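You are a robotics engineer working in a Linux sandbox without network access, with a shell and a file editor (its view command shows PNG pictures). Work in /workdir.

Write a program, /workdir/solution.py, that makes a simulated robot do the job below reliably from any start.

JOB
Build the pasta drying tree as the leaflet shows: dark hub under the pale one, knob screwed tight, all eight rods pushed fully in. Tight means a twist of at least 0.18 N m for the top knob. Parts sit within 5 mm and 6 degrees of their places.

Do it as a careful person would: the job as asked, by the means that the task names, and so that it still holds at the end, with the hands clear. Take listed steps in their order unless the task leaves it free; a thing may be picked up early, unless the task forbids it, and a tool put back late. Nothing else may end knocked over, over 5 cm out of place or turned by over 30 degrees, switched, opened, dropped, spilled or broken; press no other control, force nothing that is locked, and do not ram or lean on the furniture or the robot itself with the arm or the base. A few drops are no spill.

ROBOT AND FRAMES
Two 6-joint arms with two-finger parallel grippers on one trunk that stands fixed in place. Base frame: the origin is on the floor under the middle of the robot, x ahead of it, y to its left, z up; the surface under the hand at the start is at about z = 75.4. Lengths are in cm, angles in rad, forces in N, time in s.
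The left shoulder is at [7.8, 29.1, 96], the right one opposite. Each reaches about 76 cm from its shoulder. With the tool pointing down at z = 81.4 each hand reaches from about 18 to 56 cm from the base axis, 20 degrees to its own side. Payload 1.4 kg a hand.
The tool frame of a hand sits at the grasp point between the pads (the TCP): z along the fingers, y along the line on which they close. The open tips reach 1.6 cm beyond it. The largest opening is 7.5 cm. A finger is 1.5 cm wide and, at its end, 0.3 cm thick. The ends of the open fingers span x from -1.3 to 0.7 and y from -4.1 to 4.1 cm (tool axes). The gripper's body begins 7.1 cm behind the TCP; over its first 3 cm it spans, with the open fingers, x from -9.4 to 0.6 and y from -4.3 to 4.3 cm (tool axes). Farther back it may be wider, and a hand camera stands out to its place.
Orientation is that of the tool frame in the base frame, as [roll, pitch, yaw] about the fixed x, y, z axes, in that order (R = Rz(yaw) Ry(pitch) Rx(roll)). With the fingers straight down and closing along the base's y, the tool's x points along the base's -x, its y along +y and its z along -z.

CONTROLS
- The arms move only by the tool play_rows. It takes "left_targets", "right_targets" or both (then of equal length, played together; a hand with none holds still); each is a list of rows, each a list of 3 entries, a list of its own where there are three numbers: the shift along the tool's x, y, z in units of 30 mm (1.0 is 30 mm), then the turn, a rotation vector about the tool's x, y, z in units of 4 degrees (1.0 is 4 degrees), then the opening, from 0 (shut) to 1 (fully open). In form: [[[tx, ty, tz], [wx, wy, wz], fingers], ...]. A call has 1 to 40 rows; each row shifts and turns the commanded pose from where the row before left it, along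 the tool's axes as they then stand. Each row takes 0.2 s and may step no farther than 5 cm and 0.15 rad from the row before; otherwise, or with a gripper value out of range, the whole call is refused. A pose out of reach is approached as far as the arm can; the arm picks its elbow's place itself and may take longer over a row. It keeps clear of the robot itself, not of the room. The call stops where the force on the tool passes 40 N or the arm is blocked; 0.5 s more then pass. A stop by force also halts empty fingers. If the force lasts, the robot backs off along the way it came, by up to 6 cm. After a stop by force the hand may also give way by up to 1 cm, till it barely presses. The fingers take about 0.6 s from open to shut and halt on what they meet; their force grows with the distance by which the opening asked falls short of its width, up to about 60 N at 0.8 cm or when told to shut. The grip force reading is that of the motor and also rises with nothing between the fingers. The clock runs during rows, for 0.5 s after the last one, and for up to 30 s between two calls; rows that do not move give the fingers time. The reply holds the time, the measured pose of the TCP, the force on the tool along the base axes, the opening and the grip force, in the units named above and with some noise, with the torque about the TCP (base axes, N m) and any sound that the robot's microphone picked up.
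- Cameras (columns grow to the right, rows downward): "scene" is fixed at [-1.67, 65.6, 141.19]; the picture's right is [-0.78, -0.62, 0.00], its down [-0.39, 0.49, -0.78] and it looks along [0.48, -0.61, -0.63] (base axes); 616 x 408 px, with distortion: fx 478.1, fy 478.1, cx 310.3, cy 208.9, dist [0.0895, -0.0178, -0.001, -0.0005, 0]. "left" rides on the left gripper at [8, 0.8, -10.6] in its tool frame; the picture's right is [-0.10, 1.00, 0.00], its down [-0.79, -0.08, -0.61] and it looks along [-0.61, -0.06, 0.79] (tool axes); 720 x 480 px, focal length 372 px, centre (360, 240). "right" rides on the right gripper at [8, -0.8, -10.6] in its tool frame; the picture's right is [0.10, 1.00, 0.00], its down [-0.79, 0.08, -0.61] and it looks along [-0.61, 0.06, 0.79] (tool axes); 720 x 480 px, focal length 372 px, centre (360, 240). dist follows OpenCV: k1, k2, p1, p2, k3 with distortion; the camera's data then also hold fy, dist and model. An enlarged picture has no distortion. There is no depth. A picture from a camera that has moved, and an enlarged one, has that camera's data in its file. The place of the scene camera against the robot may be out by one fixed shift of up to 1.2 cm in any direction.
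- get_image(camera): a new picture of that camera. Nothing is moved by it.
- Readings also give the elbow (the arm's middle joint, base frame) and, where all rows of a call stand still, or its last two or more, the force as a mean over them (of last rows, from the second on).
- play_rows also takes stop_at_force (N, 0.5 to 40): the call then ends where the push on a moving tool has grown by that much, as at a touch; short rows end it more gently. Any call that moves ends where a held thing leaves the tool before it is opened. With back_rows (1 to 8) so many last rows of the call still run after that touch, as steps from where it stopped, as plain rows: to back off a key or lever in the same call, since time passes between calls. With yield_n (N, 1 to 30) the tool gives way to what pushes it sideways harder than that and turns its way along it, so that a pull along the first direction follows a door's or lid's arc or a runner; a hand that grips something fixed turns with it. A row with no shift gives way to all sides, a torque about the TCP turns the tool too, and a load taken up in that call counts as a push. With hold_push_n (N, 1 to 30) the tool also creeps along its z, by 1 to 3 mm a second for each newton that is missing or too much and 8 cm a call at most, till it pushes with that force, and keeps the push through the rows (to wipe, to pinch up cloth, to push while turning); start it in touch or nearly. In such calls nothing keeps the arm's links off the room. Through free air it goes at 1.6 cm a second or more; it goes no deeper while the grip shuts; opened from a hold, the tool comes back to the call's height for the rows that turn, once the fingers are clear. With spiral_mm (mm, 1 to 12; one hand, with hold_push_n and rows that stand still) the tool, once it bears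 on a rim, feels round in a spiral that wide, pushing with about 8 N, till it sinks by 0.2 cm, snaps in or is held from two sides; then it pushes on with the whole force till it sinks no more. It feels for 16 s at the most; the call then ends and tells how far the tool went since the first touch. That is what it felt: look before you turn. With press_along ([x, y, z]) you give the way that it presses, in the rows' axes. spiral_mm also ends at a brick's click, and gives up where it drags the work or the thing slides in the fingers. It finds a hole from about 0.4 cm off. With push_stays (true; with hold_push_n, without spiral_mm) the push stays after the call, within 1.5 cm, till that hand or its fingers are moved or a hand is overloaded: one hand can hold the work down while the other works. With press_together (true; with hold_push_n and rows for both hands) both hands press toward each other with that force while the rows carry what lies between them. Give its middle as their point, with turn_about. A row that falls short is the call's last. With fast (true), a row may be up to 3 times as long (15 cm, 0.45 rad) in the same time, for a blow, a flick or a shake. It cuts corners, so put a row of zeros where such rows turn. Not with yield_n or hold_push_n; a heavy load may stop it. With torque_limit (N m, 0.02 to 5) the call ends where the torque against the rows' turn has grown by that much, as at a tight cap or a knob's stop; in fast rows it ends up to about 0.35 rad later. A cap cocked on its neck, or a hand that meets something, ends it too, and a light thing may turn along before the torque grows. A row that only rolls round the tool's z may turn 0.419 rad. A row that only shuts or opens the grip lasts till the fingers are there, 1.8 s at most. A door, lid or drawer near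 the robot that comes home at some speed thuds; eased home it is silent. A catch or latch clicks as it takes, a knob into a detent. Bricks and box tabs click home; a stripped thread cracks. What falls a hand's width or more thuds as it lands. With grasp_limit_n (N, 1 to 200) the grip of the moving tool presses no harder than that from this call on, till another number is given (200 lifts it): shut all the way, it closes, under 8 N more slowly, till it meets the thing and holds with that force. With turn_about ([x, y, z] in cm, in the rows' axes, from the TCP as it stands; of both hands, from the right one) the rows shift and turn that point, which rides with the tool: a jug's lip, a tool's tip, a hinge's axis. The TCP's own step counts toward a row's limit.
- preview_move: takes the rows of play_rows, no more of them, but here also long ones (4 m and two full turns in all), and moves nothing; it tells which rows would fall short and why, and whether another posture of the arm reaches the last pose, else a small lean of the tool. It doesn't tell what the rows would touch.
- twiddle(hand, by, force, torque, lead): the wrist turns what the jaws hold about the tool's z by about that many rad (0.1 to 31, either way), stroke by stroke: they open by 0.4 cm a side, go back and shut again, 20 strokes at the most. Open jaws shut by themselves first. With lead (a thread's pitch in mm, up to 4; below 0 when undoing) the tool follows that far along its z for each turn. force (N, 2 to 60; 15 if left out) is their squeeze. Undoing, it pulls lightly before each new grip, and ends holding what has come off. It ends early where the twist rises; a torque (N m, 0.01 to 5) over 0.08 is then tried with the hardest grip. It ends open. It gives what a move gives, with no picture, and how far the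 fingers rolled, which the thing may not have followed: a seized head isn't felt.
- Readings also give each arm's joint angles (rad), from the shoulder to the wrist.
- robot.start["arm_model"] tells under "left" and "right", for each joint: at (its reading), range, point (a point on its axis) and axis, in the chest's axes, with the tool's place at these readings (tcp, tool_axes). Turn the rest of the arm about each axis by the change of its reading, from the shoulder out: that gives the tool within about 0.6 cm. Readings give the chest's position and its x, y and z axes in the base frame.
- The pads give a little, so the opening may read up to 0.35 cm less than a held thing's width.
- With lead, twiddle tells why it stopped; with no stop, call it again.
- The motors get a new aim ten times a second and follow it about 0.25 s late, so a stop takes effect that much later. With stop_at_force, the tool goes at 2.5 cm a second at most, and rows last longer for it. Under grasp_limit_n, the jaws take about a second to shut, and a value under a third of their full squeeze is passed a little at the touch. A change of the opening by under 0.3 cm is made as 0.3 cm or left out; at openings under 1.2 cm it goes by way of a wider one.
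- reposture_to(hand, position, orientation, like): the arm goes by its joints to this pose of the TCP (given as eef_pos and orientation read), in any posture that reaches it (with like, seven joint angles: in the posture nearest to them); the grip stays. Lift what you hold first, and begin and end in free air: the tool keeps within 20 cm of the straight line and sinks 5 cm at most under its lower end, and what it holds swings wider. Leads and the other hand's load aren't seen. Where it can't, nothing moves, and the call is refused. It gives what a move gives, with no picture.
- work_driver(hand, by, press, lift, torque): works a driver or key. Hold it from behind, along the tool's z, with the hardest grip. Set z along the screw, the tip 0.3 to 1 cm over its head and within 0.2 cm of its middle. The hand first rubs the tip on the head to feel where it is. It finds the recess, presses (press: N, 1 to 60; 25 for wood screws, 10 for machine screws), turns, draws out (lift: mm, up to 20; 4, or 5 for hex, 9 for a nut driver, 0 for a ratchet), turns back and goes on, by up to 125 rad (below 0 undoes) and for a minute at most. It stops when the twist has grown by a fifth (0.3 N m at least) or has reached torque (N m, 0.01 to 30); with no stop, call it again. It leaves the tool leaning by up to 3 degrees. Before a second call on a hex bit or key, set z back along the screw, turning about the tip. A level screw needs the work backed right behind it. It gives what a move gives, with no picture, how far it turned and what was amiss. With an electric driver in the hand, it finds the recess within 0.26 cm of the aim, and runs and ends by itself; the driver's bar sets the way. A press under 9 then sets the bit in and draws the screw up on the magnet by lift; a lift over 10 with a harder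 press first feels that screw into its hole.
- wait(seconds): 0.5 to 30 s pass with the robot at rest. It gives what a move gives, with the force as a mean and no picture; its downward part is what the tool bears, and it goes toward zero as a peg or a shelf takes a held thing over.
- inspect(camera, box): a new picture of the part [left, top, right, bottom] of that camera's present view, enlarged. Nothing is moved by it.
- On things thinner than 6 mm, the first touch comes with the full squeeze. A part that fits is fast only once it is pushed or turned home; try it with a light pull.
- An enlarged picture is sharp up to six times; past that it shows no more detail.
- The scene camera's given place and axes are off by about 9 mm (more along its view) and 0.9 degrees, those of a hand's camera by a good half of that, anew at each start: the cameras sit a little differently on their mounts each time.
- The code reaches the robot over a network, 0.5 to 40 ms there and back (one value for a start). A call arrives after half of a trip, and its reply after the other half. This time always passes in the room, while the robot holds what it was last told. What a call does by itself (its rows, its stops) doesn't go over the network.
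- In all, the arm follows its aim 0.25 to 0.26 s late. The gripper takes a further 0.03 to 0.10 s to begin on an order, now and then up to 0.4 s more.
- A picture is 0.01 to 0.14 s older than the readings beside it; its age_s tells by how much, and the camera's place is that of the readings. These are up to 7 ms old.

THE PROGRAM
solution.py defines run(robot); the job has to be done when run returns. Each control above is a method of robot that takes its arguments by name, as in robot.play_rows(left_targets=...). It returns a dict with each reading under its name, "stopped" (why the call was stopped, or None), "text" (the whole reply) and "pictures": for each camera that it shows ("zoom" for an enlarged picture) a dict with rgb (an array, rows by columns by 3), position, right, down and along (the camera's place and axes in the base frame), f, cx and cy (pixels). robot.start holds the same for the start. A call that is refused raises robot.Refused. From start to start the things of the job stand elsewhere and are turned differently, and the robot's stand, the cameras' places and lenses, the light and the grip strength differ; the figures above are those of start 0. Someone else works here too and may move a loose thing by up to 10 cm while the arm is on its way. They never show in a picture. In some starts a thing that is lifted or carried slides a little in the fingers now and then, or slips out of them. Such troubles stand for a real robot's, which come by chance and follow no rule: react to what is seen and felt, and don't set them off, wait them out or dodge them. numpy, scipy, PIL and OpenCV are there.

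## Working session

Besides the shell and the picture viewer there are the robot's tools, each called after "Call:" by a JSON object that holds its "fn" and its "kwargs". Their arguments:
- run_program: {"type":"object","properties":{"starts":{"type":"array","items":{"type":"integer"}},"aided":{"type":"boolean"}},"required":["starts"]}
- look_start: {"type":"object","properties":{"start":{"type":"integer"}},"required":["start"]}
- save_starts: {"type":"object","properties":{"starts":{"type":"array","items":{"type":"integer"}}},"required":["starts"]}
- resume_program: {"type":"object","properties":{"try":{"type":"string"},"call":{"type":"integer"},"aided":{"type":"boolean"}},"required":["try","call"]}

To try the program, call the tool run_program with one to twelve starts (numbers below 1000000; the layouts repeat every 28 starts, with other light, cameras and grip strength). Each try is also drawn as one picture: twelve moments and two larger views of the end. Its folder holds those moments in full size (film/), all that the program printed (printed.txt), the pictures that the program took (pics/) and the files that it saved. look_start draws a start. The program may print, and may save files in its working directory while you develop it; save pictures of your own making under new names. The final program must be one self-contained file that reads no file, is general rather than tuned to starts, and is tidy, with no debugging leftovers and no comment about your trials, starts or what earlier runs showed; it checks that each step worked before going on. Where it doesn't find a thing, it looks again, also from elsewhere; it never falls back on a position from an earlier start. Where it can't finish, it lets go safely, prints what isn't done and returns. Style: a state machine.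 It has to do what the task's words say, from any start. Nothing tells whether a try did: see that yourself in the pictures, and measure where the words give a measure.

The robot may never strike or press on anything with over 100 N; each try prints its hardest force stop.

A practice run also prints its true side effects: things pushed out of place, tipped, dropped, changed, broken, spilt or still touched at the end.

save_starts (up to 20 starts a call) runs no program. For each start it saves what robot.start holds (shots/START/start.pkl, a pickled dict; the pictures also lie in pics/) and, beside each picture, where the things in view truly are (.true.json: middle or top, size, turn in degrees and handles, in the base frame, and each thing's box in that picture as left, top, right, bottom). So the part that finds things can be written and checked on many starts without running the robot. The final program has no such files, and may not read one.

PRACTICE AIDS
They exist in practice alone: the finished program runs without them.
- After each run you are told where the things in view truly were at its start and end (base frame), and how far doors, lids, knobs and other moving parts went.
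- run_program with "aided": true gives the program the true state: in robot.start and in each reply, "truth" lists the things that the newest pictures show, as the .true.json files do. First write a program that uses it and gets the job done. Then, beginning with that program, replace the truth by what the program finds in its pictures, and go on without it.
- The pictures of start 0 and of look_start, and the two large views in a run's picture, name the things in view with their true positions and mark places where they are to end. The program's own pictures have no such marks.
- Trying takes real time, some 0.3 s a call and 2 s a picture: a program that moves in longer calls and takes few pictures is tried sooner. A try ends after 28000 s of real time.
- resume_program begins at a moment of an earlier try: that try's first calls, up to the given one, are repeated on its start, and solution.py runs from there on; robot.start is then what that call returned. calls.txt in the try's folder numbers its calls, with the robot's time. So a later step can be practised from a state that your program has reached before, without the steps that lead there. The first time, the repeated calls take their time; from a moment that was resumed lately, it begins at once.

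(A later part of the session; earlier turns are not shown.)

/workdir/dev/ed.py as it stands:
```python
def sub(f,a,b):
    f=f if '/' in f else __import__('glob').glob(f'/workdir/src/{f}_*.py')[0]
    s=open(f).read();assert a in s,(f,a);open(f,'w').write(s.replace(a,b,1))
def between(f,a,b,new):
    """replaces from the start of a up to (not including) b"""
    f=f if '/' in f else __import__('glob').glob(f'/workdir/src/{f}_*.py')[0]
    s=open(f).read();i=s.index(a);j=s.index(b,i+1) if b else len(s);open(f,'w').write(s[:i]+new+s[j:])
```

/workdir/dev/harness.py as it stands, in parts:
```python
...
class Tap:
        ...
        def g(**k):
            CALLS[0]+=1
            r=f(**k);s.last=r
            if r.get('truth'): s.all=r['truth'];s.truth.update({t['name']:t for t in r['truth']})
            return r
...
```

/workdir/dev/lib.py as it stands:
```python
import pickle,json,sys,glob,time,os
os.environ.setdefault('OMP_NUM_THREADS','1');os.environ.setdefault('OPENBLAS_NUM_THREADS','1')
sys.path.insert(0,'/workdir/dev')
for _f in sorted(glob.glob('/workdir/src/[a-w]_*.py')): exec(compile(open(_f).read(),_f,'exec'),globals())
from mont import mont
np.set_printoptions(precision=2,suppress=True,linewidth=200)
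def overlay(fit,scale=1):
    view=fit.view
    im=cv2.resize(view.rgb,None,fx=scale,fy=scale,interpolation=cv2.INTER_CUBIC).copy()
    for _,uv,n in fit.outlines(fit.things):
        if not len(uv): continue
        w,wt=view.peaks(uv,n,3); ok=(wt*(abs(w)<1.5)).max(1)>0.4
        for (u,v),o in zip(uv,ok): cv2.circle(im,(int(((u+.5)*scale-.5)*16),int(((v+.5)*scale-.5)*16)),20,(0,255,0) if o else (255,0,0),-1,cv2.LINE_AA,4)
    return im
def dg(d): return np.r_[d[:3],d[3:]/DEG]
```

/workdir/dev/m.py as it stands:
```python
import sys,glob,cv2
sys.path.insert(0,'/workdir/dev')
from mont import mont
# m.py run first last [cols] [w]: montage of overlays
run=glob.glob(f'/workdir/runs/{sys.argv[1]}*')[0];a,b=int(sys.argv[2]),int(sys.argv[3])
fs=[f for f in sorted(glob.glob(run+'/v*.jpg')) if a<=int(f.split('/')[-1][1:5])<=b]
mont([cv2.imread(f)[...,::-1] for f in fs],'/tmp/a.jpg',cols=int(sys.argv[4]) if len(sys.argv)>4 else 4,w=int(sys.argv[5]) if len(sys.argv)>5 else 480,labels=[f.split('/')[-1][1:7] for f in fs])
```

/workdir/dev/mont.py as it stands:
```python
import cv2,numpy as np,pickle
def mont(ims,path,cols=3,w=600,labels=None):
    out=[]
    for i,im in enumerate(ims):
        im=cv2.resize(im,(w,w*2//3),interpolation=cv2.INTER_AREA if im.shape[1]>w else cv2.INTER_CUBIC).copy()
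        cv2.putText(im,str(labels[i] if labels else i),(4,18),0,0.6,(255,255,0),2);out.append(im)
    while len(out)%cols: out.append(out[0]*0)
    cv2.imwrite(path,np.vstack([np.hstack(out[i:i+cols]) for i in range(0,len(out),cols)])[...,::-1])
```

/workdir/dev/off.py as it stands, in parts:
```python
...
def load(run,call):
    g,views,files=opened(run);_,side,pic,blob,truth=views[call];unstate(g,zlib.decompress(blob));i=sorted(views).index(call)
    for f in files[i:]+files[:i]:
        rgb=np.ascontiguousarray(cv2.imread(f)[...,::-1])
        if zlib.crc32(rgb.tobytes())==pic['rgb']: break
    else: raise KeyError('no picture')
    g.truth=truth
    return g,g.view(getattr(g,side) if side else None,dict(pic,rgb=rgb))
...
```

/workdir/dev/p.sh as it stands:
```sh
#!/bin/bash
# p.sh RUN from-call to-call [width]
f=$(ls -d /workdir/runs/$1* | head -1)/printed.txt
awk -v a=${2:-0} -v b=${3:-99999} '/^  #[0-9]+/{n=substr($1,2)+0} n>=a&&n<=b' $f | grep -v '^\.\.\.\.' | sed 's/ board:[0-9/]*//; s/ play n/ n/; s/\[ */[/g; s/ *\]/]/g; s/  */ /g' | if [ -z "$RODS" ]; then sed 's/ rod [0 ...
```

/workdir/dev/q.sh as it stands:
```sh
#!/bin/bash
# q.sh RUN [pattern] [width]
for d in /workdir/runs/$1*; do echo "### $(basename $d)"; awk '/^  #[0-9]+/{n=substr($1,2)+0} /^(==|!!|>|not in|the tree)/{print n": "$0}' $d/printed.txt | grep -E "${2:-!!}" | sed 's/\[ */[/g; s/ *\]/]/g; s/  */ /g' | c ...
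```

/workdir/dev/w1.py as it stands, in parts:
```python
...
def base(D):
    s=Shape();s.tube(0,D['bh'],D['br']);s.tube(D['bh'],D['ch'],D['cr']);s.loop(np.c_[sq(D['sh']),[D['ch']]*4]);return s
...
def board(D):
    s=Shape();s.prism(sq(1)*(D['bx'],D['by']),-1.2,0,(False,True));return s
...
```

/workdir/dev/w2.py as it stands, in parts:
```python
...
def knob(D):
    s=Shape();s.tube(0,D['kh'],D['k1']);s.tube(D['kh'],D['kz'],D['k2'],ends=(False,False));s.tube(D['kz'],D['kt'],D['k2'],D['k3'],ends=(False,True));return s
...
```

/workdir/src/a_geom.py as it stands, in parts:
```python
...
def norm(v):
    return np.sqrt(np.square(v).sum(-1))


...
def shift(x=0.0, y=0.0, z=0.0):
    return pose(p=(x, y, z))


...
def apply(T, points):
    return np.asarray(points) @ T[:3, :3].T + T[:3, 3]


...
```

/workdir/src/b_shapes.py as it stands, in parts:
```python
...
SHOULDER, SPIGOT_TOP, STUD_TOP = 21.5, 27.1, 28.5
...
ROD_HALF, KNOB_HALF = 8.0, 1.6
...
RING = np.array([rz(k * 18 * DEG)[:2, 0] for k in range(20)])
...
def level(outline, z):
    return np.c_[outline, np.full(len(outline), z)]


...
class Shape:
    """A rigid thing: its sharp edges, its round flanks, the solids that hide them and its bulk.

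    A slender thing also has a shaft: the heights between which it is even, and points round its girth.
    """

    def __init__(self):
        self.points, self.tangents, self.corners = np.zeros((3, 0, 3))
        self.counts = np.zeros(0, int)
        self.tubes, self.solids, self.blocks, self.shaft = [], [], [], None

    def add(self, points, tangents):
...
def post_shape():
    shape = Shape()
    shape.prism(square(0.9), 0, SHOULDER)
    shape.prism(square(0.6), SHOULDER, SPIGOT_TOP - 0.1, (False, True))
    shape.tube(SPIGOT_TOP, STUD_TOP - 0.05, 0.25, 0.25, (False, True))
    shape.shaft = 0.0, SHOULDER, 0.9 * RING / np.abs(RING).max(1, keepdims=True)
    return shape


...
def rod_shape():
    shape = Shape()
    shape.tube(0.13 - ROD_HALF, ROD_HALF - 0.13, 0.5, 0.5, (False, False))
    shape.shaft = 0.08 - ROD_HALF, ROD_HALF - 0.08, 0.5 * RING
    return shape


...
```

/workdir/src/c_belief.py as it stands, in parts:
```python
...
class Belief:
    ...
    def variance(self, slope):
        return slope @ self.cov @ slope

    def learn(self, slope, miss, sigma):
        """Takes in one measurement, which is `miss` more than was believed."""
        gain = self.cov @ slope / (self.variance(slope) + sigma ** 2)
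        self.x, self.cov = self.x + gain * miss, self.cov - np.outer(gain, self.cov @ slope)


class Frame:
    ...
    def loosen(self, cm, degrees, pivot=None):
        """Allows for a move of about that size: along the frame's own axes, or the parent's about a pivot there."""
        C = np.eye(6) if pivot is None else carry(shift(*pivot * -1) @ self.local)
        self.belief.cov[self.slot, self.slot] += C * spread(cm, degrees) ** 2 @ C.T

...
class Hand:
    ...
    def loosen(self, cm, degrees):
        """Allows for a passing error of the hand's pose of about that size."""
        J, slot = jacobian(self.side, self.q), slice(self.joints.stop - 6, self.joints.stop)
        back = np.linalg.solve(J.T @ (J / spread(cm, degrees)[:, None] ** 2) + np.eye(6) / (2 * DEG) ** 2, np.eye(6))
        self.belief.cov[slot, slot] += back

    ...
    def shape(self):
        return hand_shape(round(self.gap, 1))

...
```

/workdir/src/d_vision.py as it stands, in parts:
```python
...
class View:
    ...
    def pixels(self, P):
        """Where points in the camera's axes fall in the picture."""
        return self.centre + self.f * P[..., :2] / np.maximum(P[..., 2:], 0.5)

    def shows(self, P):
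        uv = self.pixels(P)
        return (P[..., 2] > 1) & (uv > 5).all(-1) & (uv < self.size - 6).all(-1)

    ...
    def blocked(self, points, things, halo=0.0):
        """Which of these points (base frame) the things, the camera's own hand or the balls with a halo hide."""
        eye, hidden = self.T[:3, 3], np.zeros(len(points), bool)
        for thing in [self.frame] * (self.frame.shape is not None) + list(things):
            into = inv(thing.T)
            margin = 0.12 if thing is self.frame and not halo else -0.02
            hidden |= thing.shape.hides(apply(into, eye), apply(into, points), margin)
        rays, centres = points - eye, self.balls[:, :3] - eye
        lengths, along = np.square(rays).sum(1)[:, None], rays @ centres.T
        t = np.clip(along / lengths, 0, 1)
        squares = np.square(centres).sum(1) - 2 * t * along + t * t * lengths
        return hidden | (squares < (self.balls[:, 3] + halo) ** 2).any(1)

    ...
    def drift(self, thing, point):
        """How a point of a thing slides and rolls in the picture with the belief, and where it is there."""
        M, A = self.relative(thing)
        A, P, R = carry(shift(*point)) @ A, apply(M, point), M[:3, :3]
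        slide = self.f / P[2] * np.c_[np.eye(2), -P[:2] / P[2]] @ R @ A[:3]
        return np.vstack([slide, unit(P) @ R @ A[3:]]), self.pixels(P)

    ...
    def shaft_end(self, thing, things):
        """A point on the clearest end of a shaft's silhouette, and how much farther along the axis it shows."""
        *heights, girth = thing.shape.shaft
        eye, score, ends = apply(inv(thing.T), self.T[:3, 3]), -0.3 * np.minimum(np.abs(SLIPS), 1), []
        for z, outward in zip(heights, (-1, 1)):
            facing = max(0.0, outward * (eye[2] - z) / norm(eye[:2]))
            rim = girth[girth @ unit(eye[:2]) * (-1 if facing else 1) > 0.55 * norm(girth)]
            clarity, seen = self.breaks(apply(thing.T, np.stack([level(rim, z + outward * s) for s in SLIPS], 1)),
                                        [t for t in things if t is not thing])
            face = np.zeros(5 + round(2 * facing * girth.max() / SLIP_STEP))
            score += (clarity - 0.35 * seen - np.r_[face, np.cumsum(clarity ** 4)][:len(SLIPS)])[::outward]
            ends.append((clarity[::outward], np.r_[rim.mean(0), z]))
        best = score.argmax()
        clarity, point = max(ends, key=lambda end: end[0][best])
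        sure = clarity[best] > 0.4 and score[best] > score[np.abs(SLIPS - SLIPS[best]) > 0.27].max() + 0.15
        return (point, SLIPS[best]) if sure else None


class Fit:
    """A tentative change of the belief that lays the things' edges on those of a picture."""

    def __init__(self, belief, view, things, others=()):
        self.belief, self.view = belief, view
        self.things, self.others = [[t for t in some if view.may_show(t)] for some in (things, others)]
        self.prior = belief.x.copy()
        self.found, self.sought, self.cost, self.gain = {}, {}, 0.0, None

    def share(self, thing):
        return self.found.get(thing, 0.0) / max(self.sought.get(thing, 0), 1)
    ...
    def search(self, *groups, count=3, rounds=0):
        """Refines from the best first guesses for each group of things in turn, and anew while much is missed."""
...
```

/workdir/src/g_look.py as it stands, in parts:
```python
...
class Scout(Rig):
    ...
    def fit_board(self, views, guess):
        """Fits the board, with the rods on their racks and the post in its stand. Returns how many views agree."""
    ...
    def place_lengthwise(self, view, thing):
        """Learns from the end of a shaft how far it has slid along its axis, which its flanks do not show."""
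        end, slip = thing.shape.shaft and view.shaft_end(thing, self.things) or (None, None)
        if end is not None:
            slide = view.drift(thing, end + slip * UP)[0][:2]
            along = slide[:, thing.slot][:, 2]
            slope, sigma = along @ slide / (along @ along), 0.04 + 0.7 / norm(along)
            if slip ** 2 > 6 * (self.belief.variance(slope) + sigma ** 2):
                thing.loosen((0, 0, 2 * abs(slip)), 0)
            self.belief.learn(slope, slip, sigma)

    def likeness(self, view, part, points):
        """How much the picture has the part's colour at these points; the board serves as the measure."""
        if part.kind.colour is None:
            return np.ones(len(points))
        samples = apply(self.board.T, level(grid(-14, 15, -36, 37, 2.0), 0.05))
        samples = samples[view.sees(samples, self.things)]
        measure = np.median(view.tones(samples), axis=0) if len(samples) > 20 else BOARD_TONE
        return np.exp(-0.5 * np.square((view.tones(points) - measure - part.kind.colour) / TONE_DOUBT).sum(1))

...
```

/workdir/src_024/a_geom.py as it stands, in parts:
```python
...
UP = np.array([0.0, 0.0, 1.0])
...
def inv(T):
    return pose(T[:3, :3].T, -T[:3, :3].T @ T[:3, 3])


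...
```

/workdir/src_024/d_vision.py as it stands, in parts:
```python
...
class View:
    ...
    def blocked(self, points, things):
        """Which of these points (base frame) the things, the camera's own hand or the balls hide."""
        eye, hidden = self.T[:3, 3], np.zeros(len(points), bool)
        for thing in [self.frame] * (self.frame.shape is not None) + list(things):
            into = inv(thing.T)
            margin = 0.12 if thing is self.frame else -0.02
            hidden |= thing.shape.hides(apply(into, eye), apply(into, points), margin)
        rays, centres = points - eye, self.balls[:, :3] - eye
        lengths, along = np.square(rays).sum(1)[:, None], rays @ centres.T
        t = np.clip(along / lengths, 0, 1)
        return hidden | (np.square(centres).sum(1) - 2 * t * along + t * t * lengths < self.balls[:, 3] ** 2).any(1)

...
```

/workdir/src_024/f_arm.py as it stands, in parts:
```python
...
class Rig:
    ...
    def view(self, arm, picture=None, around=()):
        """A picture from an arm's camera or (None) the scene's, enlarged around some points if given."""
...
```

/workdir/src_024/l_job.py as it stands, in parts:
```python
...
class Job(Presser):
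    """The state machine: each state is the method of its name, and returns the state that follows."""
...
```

View /tmp/a.jpg

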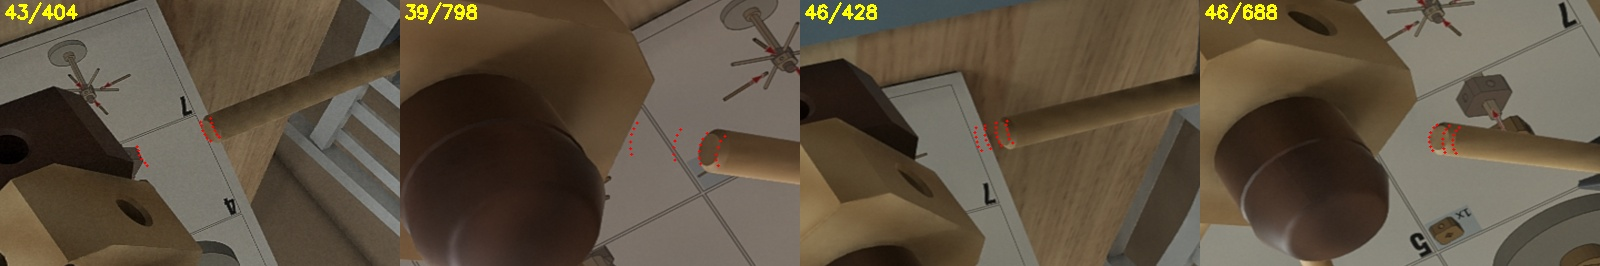

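```bash
cd /workdir/dev && python3 - <<'E'
from ed import *
sub('d',"margin = 0.12 if thing is self.frame and not halo else -0.02","margin = 0.12 if thing is self.frame else -0.02")
sub('b',"shape.shaft = 0.0, SHOULDER, 0.9 * RING","shape.shaft = [(0.0, -1)], 0.9 * RING")
sub('b',"shape.shaft = 0.08 - ROD_HALF, ROD_HALF - 0.08, 0.5 * RING","shape.shaft = [(s * (ROD_HALF - 0.05), s) for s in (-1, 1)], 0.5 * RING")
sub('b',"also has a shaft: the heights between which it is even, and points round its girth.","also has a shaft: its bare ends (height, outward direction) and points round its girth.")
sub('d',"        *heights, girth = thing.shape.shaft\n","        bare, girth = thing.shape.shaft\n")
sub('d',"in zip(heights, (-1, 1)):","in bare:")
sub('d','''and how much farther along the axis it shows."""''','''how much farther along the axis it shows, and the doubt of that."""''')
between('d',"        best = score.argmax()\n        clarity, point","\n\nclass Fit:",'''        best, odds = score.argmax(), np.exp(10 * (score - score.max()))
        clarity, point = max(ends, key=lambda end: end[0][best])
        doubt = math.sqrt(np.average((SLIPS - SLIPS[best]) ** 2, weights=odds * (odds > 0.05)))
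        return (point, SLIPS[best], doubt) if clarity[best] > 0.4 and doubt < 0.6 else None
''')
between('g',"        end, slip = thing.shape.shaft and","    def likeness",'''        found = thing.shape.shaft and view.shaft_end(thing, self.things)
        if found:
            end, slip, doubt = found
            slide = view.drift(thing, end + slip * UP)[0][:2]
            along = slide[:, thing.slot][:, 2]
            slope, sigma = along @ slide / (along @ along), 0.04 + doubt + 0.7 / norm(along)
            if slip ** 2 > 6 * (self.belief.variance(slope) + sigma ** 2):
                thing.loosen((0, 0, 2 * abs(slip)), 0)
            self.belief.learn(slope, slip, sigma)

''')
E
cd /workdir; grep -n "call 98[0-9]\|call 9[4-7][0-9]" runs/024_start39/printed.txt | cut -c1-100; RODS=1 dev/p.sh 024_start39 984 989 420 | grep -v " n[0-9]" ; python3 - <<'E'
import pickle
L=pickle.load(open('/workdir/runs/024_start39/log.pkl','rb'))
t=[l for l in L if l['call']<=989 and 'reply' in l and l['reply'].get('truth')][-1]
for x in t['reply']['truth']:
    if x['centre'][2]>79 or 'base' in x['name']: print(x['name'],x['centre'],x['yaw'],x['tilt'])
E
dev/q.sh 024_start46 '^[0-9]?[0-9]: (!!|> app|> feed)' 260; dev/q.sh 024_start54 '^(6[0-9]|7[0-9]|8[0-9]|9[0-9]|10[0-9]): (!!|> app|> feed)' 260
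```

```text
1157:== PRESENT rod 7 call 943 t1570 wall 3999
1168:== INSERT rod 7 call 952 t1592 wall 4043
1212:== RECOVER rod 7 call 989 t1652 wall 4201 T:post[38.0,-7.0,92.0]y-90t0 dark[38.1,-7.0,100.7]y-9
 #987 look right f554 hand[-0.03 0.06 -0. -0.14 -0.07 -0.02] post:5/5 dark hub:69/77 pale hub:106/125 knob:34/40 rod 1:26/28 rod 2:17/17 rod 3:33/34 rod 4:14/14 rod 5:50/55 rod 6:29/29 rod 7:35/100 | pale hub[0. -0.06 -0.07 0.02 0.4 0.11] rod 7(NO)[0.08 0.02 0.06 -0.11 0.02 -0.4]
 #989 look right f710 hand[-0.04 0.05 0.04 -0.17 -0.09 -0.06] base:47/47 post:65/65 dark hub:66/73 pale hub:94/114 knob:19/23 rod 1:32/34 rod 2:37/37 rod 3:7/7 rod 4:17/18 rod 5:52/54 rod 6:55/55 rod 7:34/94 | pale hub[0. -0.12 -0.03 -0.14 -0.02 -0.22] rod 7(NO)[0.01 -0.03 0.12 0.22 -0.14 0.02]
> seen_in_seat rod 7 False T:pale[38.0,-7.0,103.5]y-135t0 base[38.1,-7.0,78.9]y-90t0
!! TROUBLE VERIFY the rod 7 is not in its seat
VERIFY: the rod 7 is not in its seat
== RECOVER rod 7 call 989 t1652 wall 4201 T:post[38.0,-7.0,92.0]y-90t0 dark[38.1,-7.0,100.7]y-90t0 rod[38.0,2.1,100.7]y-90t76 rod[29.0,-6.9,100.7]y0t77 rod[44.4,-0.6,103.4]y45t61 pale[38.0,-7.0,103.5]y-135t0 rod[47.1,-7.1,100.6]y-1t59 rod[37.9,-16.0,100.6]y-91t77 rod[44.4,-13.5,103.2]y-45t60 knob[38.1,-7.0,106.5]y-10t0 base[38.1,-7.0,78.9]y-90t0
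square post [38.0, -7.0, 92.0] -90.0 0
dark hub [38.1, -7.0, 100.7] -90.0 0
drying rod [38.0, 2.1, 100.7] -90.0 76
drying rod [29.0, -6.9, 100.7] 0.0 77
drying rod [44.4, -0.6, 103.4] 45.0 61
pale hub [38.0, -7.0, 103.5] -135.0 0
drying rod [47.1, -7.1, 100.6] -1.0 59
drying rod [37.9, -16.0, 100.6] -91.0 77
drying rod [44.4, -13.5, 103.2] -45.0 60
top knob [38.1, -7.0, 106.5] -10.0 0
marble base [38.1, -7.0, 78.9] -90.0 0
### 024_start46
27: > approach True doubt 0.085 err[0.1 -0.11 4.19 -0.35 -0.32 -0.66] T:post[43.0,3.1,96.1]y-91t0 base[43.0,3.0,78.9]y-90t0
33: > feed err[-0.07 -0.26 3.24 -0.77 -0. -0.5] T:post[43.0,3.2,95.2]y-91t1 base[43.0,3.0,78.9]y-90t0
33: !! TROUBLE INSERT the post sticks 3.2 cm short of its seat
49: > approach True doubt 0.079 err[-0.05 -0.12 4.23 -0.2 -0.22 -0.75] T:post[43.1,3.0,96.2]y-91t0 base[43.0,3.0,78.9]y-90t0
55: > feed err[0.03 -0.13 3.24 -0.99 0.25 -0.18] T:post[42.9,3.2,95.2]y-90t1 base[43.0,3.0,78.9]y-90t0
55: !! TROUBLE INSERT the post sticks 3.2 cm short of its seat
70: > approach True doubt 0.076 err[0.04 -0. 4.21 -0.1 -0.03 -0.18] T:post[43.0,3.1,96.2]y-90t0 base[43.0,3.0,78.9]y-90t0
80: > feed err[0.03 -0.06 0.06 -0.2 -0.21 -0.11] T:post[43.0,3.0,92.0]y-90t0 base[43.0,3.0,78.9]y-90t0
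### 024_start54
72: > approach True doubt 0.041 err[-0.04 0.2 7.57 0.07 0.2 0.21] T:post[38.0,3.0,92.0]y0t0 dark[38.0,3.3,108.4]y-90t0 base[38.0,3.0,78.9]y-90t0
79: > feed err[0.28 -0.05 5.47 -0.92 -1.96 0.29] T:post[38.0,3.0,92.0]y0t0 dark[38.3,3.0,106.3]y-90t2 base[38.0,3.0,78.9]y-90t0
79: !! TROUBLE INSERT the dark hub sticks 5.5 cm short of its seat
96: > approach True doubt 0.039 err[0.01 0.06 7.58 0.07 -0.01 0.14] T:post[38.0,3.0,92.0]y0t0 dark[37.9,3.1,108.3]y-91t0 base[38.0,3.0,78.9]y-90t0
109: > feed err[0.06 0.07 0.05 -0. -0.36 0.12] T:post[38.0,3.0,92.0]y0t0 dark[38.0,3.1,100.7]y-91t1 base[38.0,3.0,78.9]y-90t0
```

```bash
cd /workdir; dev/q.sh 024_start30 '^(1[0-9][0-9]|[5-9][0-9]): (!!|> app|> feed|> seen|> spot)' 250 | cut -c1-230; python3 - <<'E'
import pickle,glob,re
for d in sorted(glob.glob('/workdir/runs/024_*')):
    s=[l for l in open(d+'/printed.txt') if l.startswith('> stroke')]
    if not s: continue
    L=pickle.load(open(d+'/log.pkl','rb'));ys=[];last=None
    print(d[-2:],len(s),[re.sub(r'T:.*knob(.*?)t\d+ base.*y(-?\d+)t0',r'\1 b\2',l[9:].strip()).replace('np.','') for l in s[-2:]])
    n=0;M=[]
    for l in open(d+'/printed.txt'):
        m=re.search(r' M\[(.*?)\]',l)
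        if m: M.append(m[1].split()[2])
        if l.startswith('> stroke'): out=M[-9:]
    print('   Mz',out)
    kn=[]
    for l in L:
        T=l.get('reply',{}).get('truth') or []
        k=[x for x in T if 'knob' in x['name'] and x['centre'][2]>106 and x['centre'][2]<106.65];p=[x for x in T if 'dark' in x['name']]
        if k and p: kn.append((l['call'],round((k[0]['yaw']-p[0]['yaw'])%360)))
    print('   rel',[kn[i] for i in range(len(kn)) if i==0 or abs(kn[i][1]-kn[i-1][1])>1][-9:],kn[-1:])
E
```

```text
### 024_start30
54: > spot dark hub True [51.83 7.71 78.21] z[-0. -0. 1.]
57: > spot dark hub True [51.77 7.74 78.19] z[0. -0. 1.]
72: > approach True doubt 0.040 err[-0.01 0.05 7.56 -0.12 0.07 0.14] T:post[43.0,-7.0,92.0]y-90t0 dark[43.0,-7.0,108.2]y-91t0 base[43.0,-7.0,78.9]y-90t0
85: > feed err[0.09 -0.03 0.05 0.35 -0.47 -0.11] T:post[43.1,-7.0,92.0]y-91t0 dark[43.1,-7.1,100.7]y-91t1 base[43.0,-7.0,78.9]y-90t0
91: > seen_in_seat dark hub True h -0.04+-0.06 T:post[43.0,-7.0,92.0]y-91t0 dark[43.0,-7.0,100.7]y-91t0 base[43.0,-7.0,78.9]y-90t0
94: !! TROUBLE GRASP the pale hub is not where it was
101: > spot pale hub True [52.12 24.33 78.24] z[0. 0. 1.]
104: > spot pale hub True [52.07 24.3 78.24] z[0. 0. 1.]
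118: > approach True doubt 0.051 err[-0.04 0. 4.77 -0.25 -0.03 -0.06] T:post[43.0,-7.0,92.0]y-91t0 pale[43.0,-7.1,108.0]y-47t5 base[43.0,-7.0,78.9]y-90t0
126: > feed err[0.02 -0.34 1.23 -1.81 0.24 0.57] T:post[43.1,-7.1,92.0]y-91t1 pale[43.3,-7.3,104.4]y-46t4 base[43.0,-7.0,78.9]y-90t0
126: !! TROUBLE INSERT the pale hub sticks 1.2 cm short of its seat
155: > approach True doubt 0.037 err[-0.12 0.03 4.76 0.34 0.21 -0.37] T:post[43.0,-7.0,92.0]y-91t0 pale[42.9,-7.1,108.3]y-47t1 base[43.0,-7.0,78.9]y-90t0
165: > feed err[0.18 -0.43 0.5 -0.93 -0.24 0.03] T:post[43.2,-7.1,92.0]y-91t1 pale[43.4,-7.2,104.0]y-47t0 base[43.0,-7.0,78.9]y-90t0
165: !! TROUBLE INSERT the pale hub sticks 0.5 cm short of its seat
180: > approach True doubt 0.034 err[0.05 -0.09 4.67 0.7 0.02 -0.09] T:post[43.0,-7.0,92.0]y-90t0 pale[43.1,-7.0,108.2]y-47t2 base[43.0,-7.0,78.9]y-90t0
190: > feed err[-0.13 -0.13 0.02 -1.08 -0.29 0.03] T:post[43.0,-7.1,92.0]y-91t0 pale[43.1,-7.2,103.5]y-47t0 base[43.0,-7.0,78.9]y-90t0
196: > seen_in_seat pale hub True h -0.05+-0.04 T:post[43.0,-7.0,92.0]y-91t0 pale[43.0,-7.0,103.5]y-46t0 base[43.0,-7.0,78.9]y-90t0
199: > spot knob True [59.42 -27.88 77.17] z[1. 0.01 0.01]
28 18 ['(0, False) n18 turns 6.02 [48.0,8.0,106.5]y-52 b-90', '(12, True) n18 turns 6.13 [48.0,8.0,106.5]y-76 b-90']
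   Mz ['-0.01', '-0.03', '-0.02', '0.01', '0.27', '0.41', '0.38', '0.15', '0.04']
   rel [(306, 121), (307, 106), (308, 92), (309, 76), (310, 61), (311, 46), (312, 39), (319, 25), (320, 16)] [(565, 16)]
30 18 ['(0, False) n18 turns 6.02 [43.0,-7.0,106.5]y-39 b-90', '(14, True) n18 turns 6.08 [43.0,-7.0,106.5]y-58 b-90']
   Mz ['0.04', '0.03', '-0.08', '0.03', '-0.01', '0.38', '0.55', '0.16', '-0.02']
   rel [(400, 134), (401, 119), (402, 104), (403, 89), (404, 74), (405, 59), (406, 52), (413, 40), (414, 34)] [(716, 35)]
39 18 ['(0, False) n18 turns 6.02 [38.0,-7.0,106.5]y-2 b-90', '(14, True) n18 turns 6.08 [38.0,-7.0,106.5]y-12 b-90']
   Mz ['-0.03', '-0.08', '-0.04', '0.03', '0.04', '0.35', '0.38', '0.1', '0.']
   rel [(323, 170), (324, 155), (325, 141), (326, 125), (327, 111), (328, 97), (329, 90), (348, 82), (349, 80)] [(1134, 80)]
43 18 ['(0, False) n18 turns 6.02 [43.0,13.0,106.5]y157 b-90', '(14, True) n18 turns 6.08 [43.0,13.0,106.5]y140 b-90']
   Mz ['0.09', '0.', '-0.07', '-0.01', '0.02', '0.38', '0.47', '0.13', '0.04']
   rel [(319, 331), (320, 316), (321, 301), (322, 286), (323, 271), (324, 256), (325, 249), (332, 237), (333, 232)] [(550, 232)]
46 18 ['(0, False) n18 turns 6.02 [43.0,3.0,106.5]y68 b-90', '(14, True) n18 turns 6.08 [43.0,3.0,106.5]y49 b-90']
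   Mz ['0.19', '-0.01', '-0.02', '0.04', '0.04', '0.34', '0.44', '0.17', '0.04']
   rel [(338, 241), (339, 225), (340, 210), (341, 196), (342, 181), (343, 167), (344, 159), (351, 146), (352, 141)] [(924, 141)]
54 18 ['(0, False) n18 turns 6.02 [38.0,3.0,106.5]y-170 b-90', '(12, True) n18 turns 6.13 [38.0,3.0,106.5]y176 b-90']
   Mz ['-0.02', '-0.03', '-0.01', '0.01', '0.3', '0.42', '0.37', '0.24', '0.08']
   rel [(384, 4), (385, 349), (386, 333), (387, 318), (388, 304), (389, 289), (390, 282), (397, 271), (399, 268)] [(1132, 269)]
```

```bash
cd /workdir; dev/p.sh 024_start30 105 118 250 | grep look | cut -c1-250; python3 dev/m.py 024_start30 110 118 3 480
```

```text
 #107 look left f372 hand[0.03 0.2 -0.06 -0.37 -0.22 0.41] base:48/56 post:29/34 pale hub:81/102 knob:4/10 | pale hub[-0.17 0.05 -0.03 0.07 0.61 -0.31]
 #111 look left f372 hand[0.02 0.01 -0.01 -0.01 -0.01 0.01] base:7/11 post:34/34 pale hub:149/160 | pale hub[-0. 0.03 0.1 -2.31 -0.09 0.16]
 #113 look left f372 hand[0.19 0.03 0.06 -0.09 0.39 0.12] post:43/49 dark hub:28/29 pale hub:139/161 | pale hub[0. 0.06 0.16 -3.26 0.03 0.02] post[0.15 -0.29 0.16 -0.38 0.15 1.91]
 #115 look right f623 hand[-0.01 -0.11 0.01 0.28 -0.06 -0.1] post:44/45 dark hub:77/84 pale hub:50/120 | post[-0.2 0.13 0.03 -0.13 -0.09 1.22] pale hub(NO)[-0.03 0.09 -0.06 0.25 0.14 0.31]
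 #117 look left f372 hand[-0.02 -0.07 0.01 0.1 -0.07 0.07] post:41/45 dark hub:78/80 pale hub:121/159 | pale hub[0. 0.01 0.01 -0.06 0.02 0.07] post[0.01 0.11 0. 0.07 0.09 0.33]
 #118 look right f843 hand[-0. 0.01 0.01 -0.03 0.01 0.05] post:72/75 dark hub:61/64 pale hub:61/182 | pale hub(NO)[-0.02 -0. 0. -0.06 -0.02 -0.] post[0.03 -0.04 0. -0.05 -0.07 -0.13]
```

View /tmp/a.jpg

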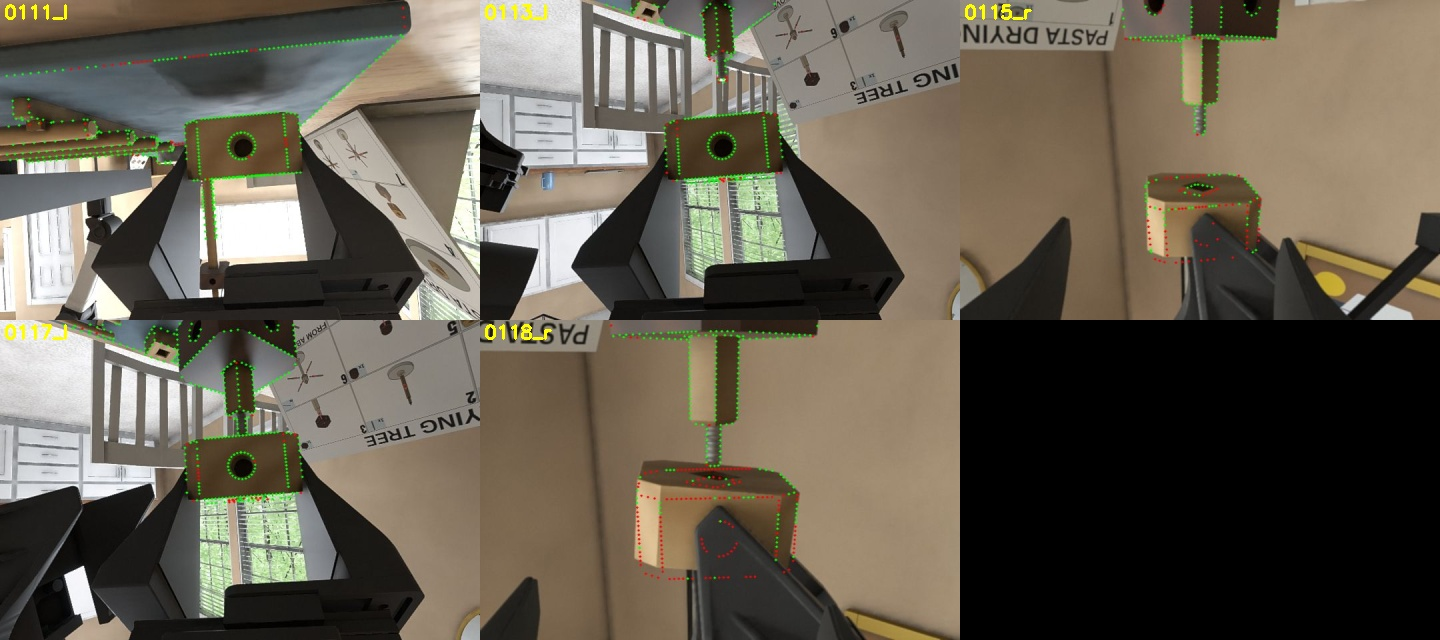

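```bash
cd /workdir/dev && cat > t27.py <<'E'
from lib import *
class Bot: pass
ims=[]
for n in eval(sys.argv[1]):
    b=Bot();b.start=pickle.load(open(f'/workdir/shots/{n}/start.pkl','rb'));g=Job(b)
    TR={t['name']:t for f in glob.glob(f'/workdir/shots/{n}/pics/*.true.json') for t in json.load(open(f))['things']}
    bx,by,_=TR.get('marble base',dict(centre={24:(58,3,0),16:(53,8,0),27:(53,8,0)}.get(n)))['centre']
    v=g.view(None,b.start['pictures']['scene']);g.fit_board([v],shift(bx-1,by,76.6));im=cv2.resize(v.rgb,None,fx=1.5,fy=1.5)
    for o,c in ((np.array([[-20,-42],[-20,42],[45,42],[45,-42]]),(255,0,0)),):
        uv=v.pixels(apply(inv(v.T)@g.board.T,level(o,-1.2)))*1.5
        cv2.polylines(im,[uv.astype(np.int32)],True,c,1)
    ims.append(im)
mont(ims,'/tmp/a.jpg',cols=3,w=640,labels=[str(n) for n in eval(sys.argv[1])])
E
python3 t27.py "[0,2,11,15,24,26]"
```

```text
(no output)
```

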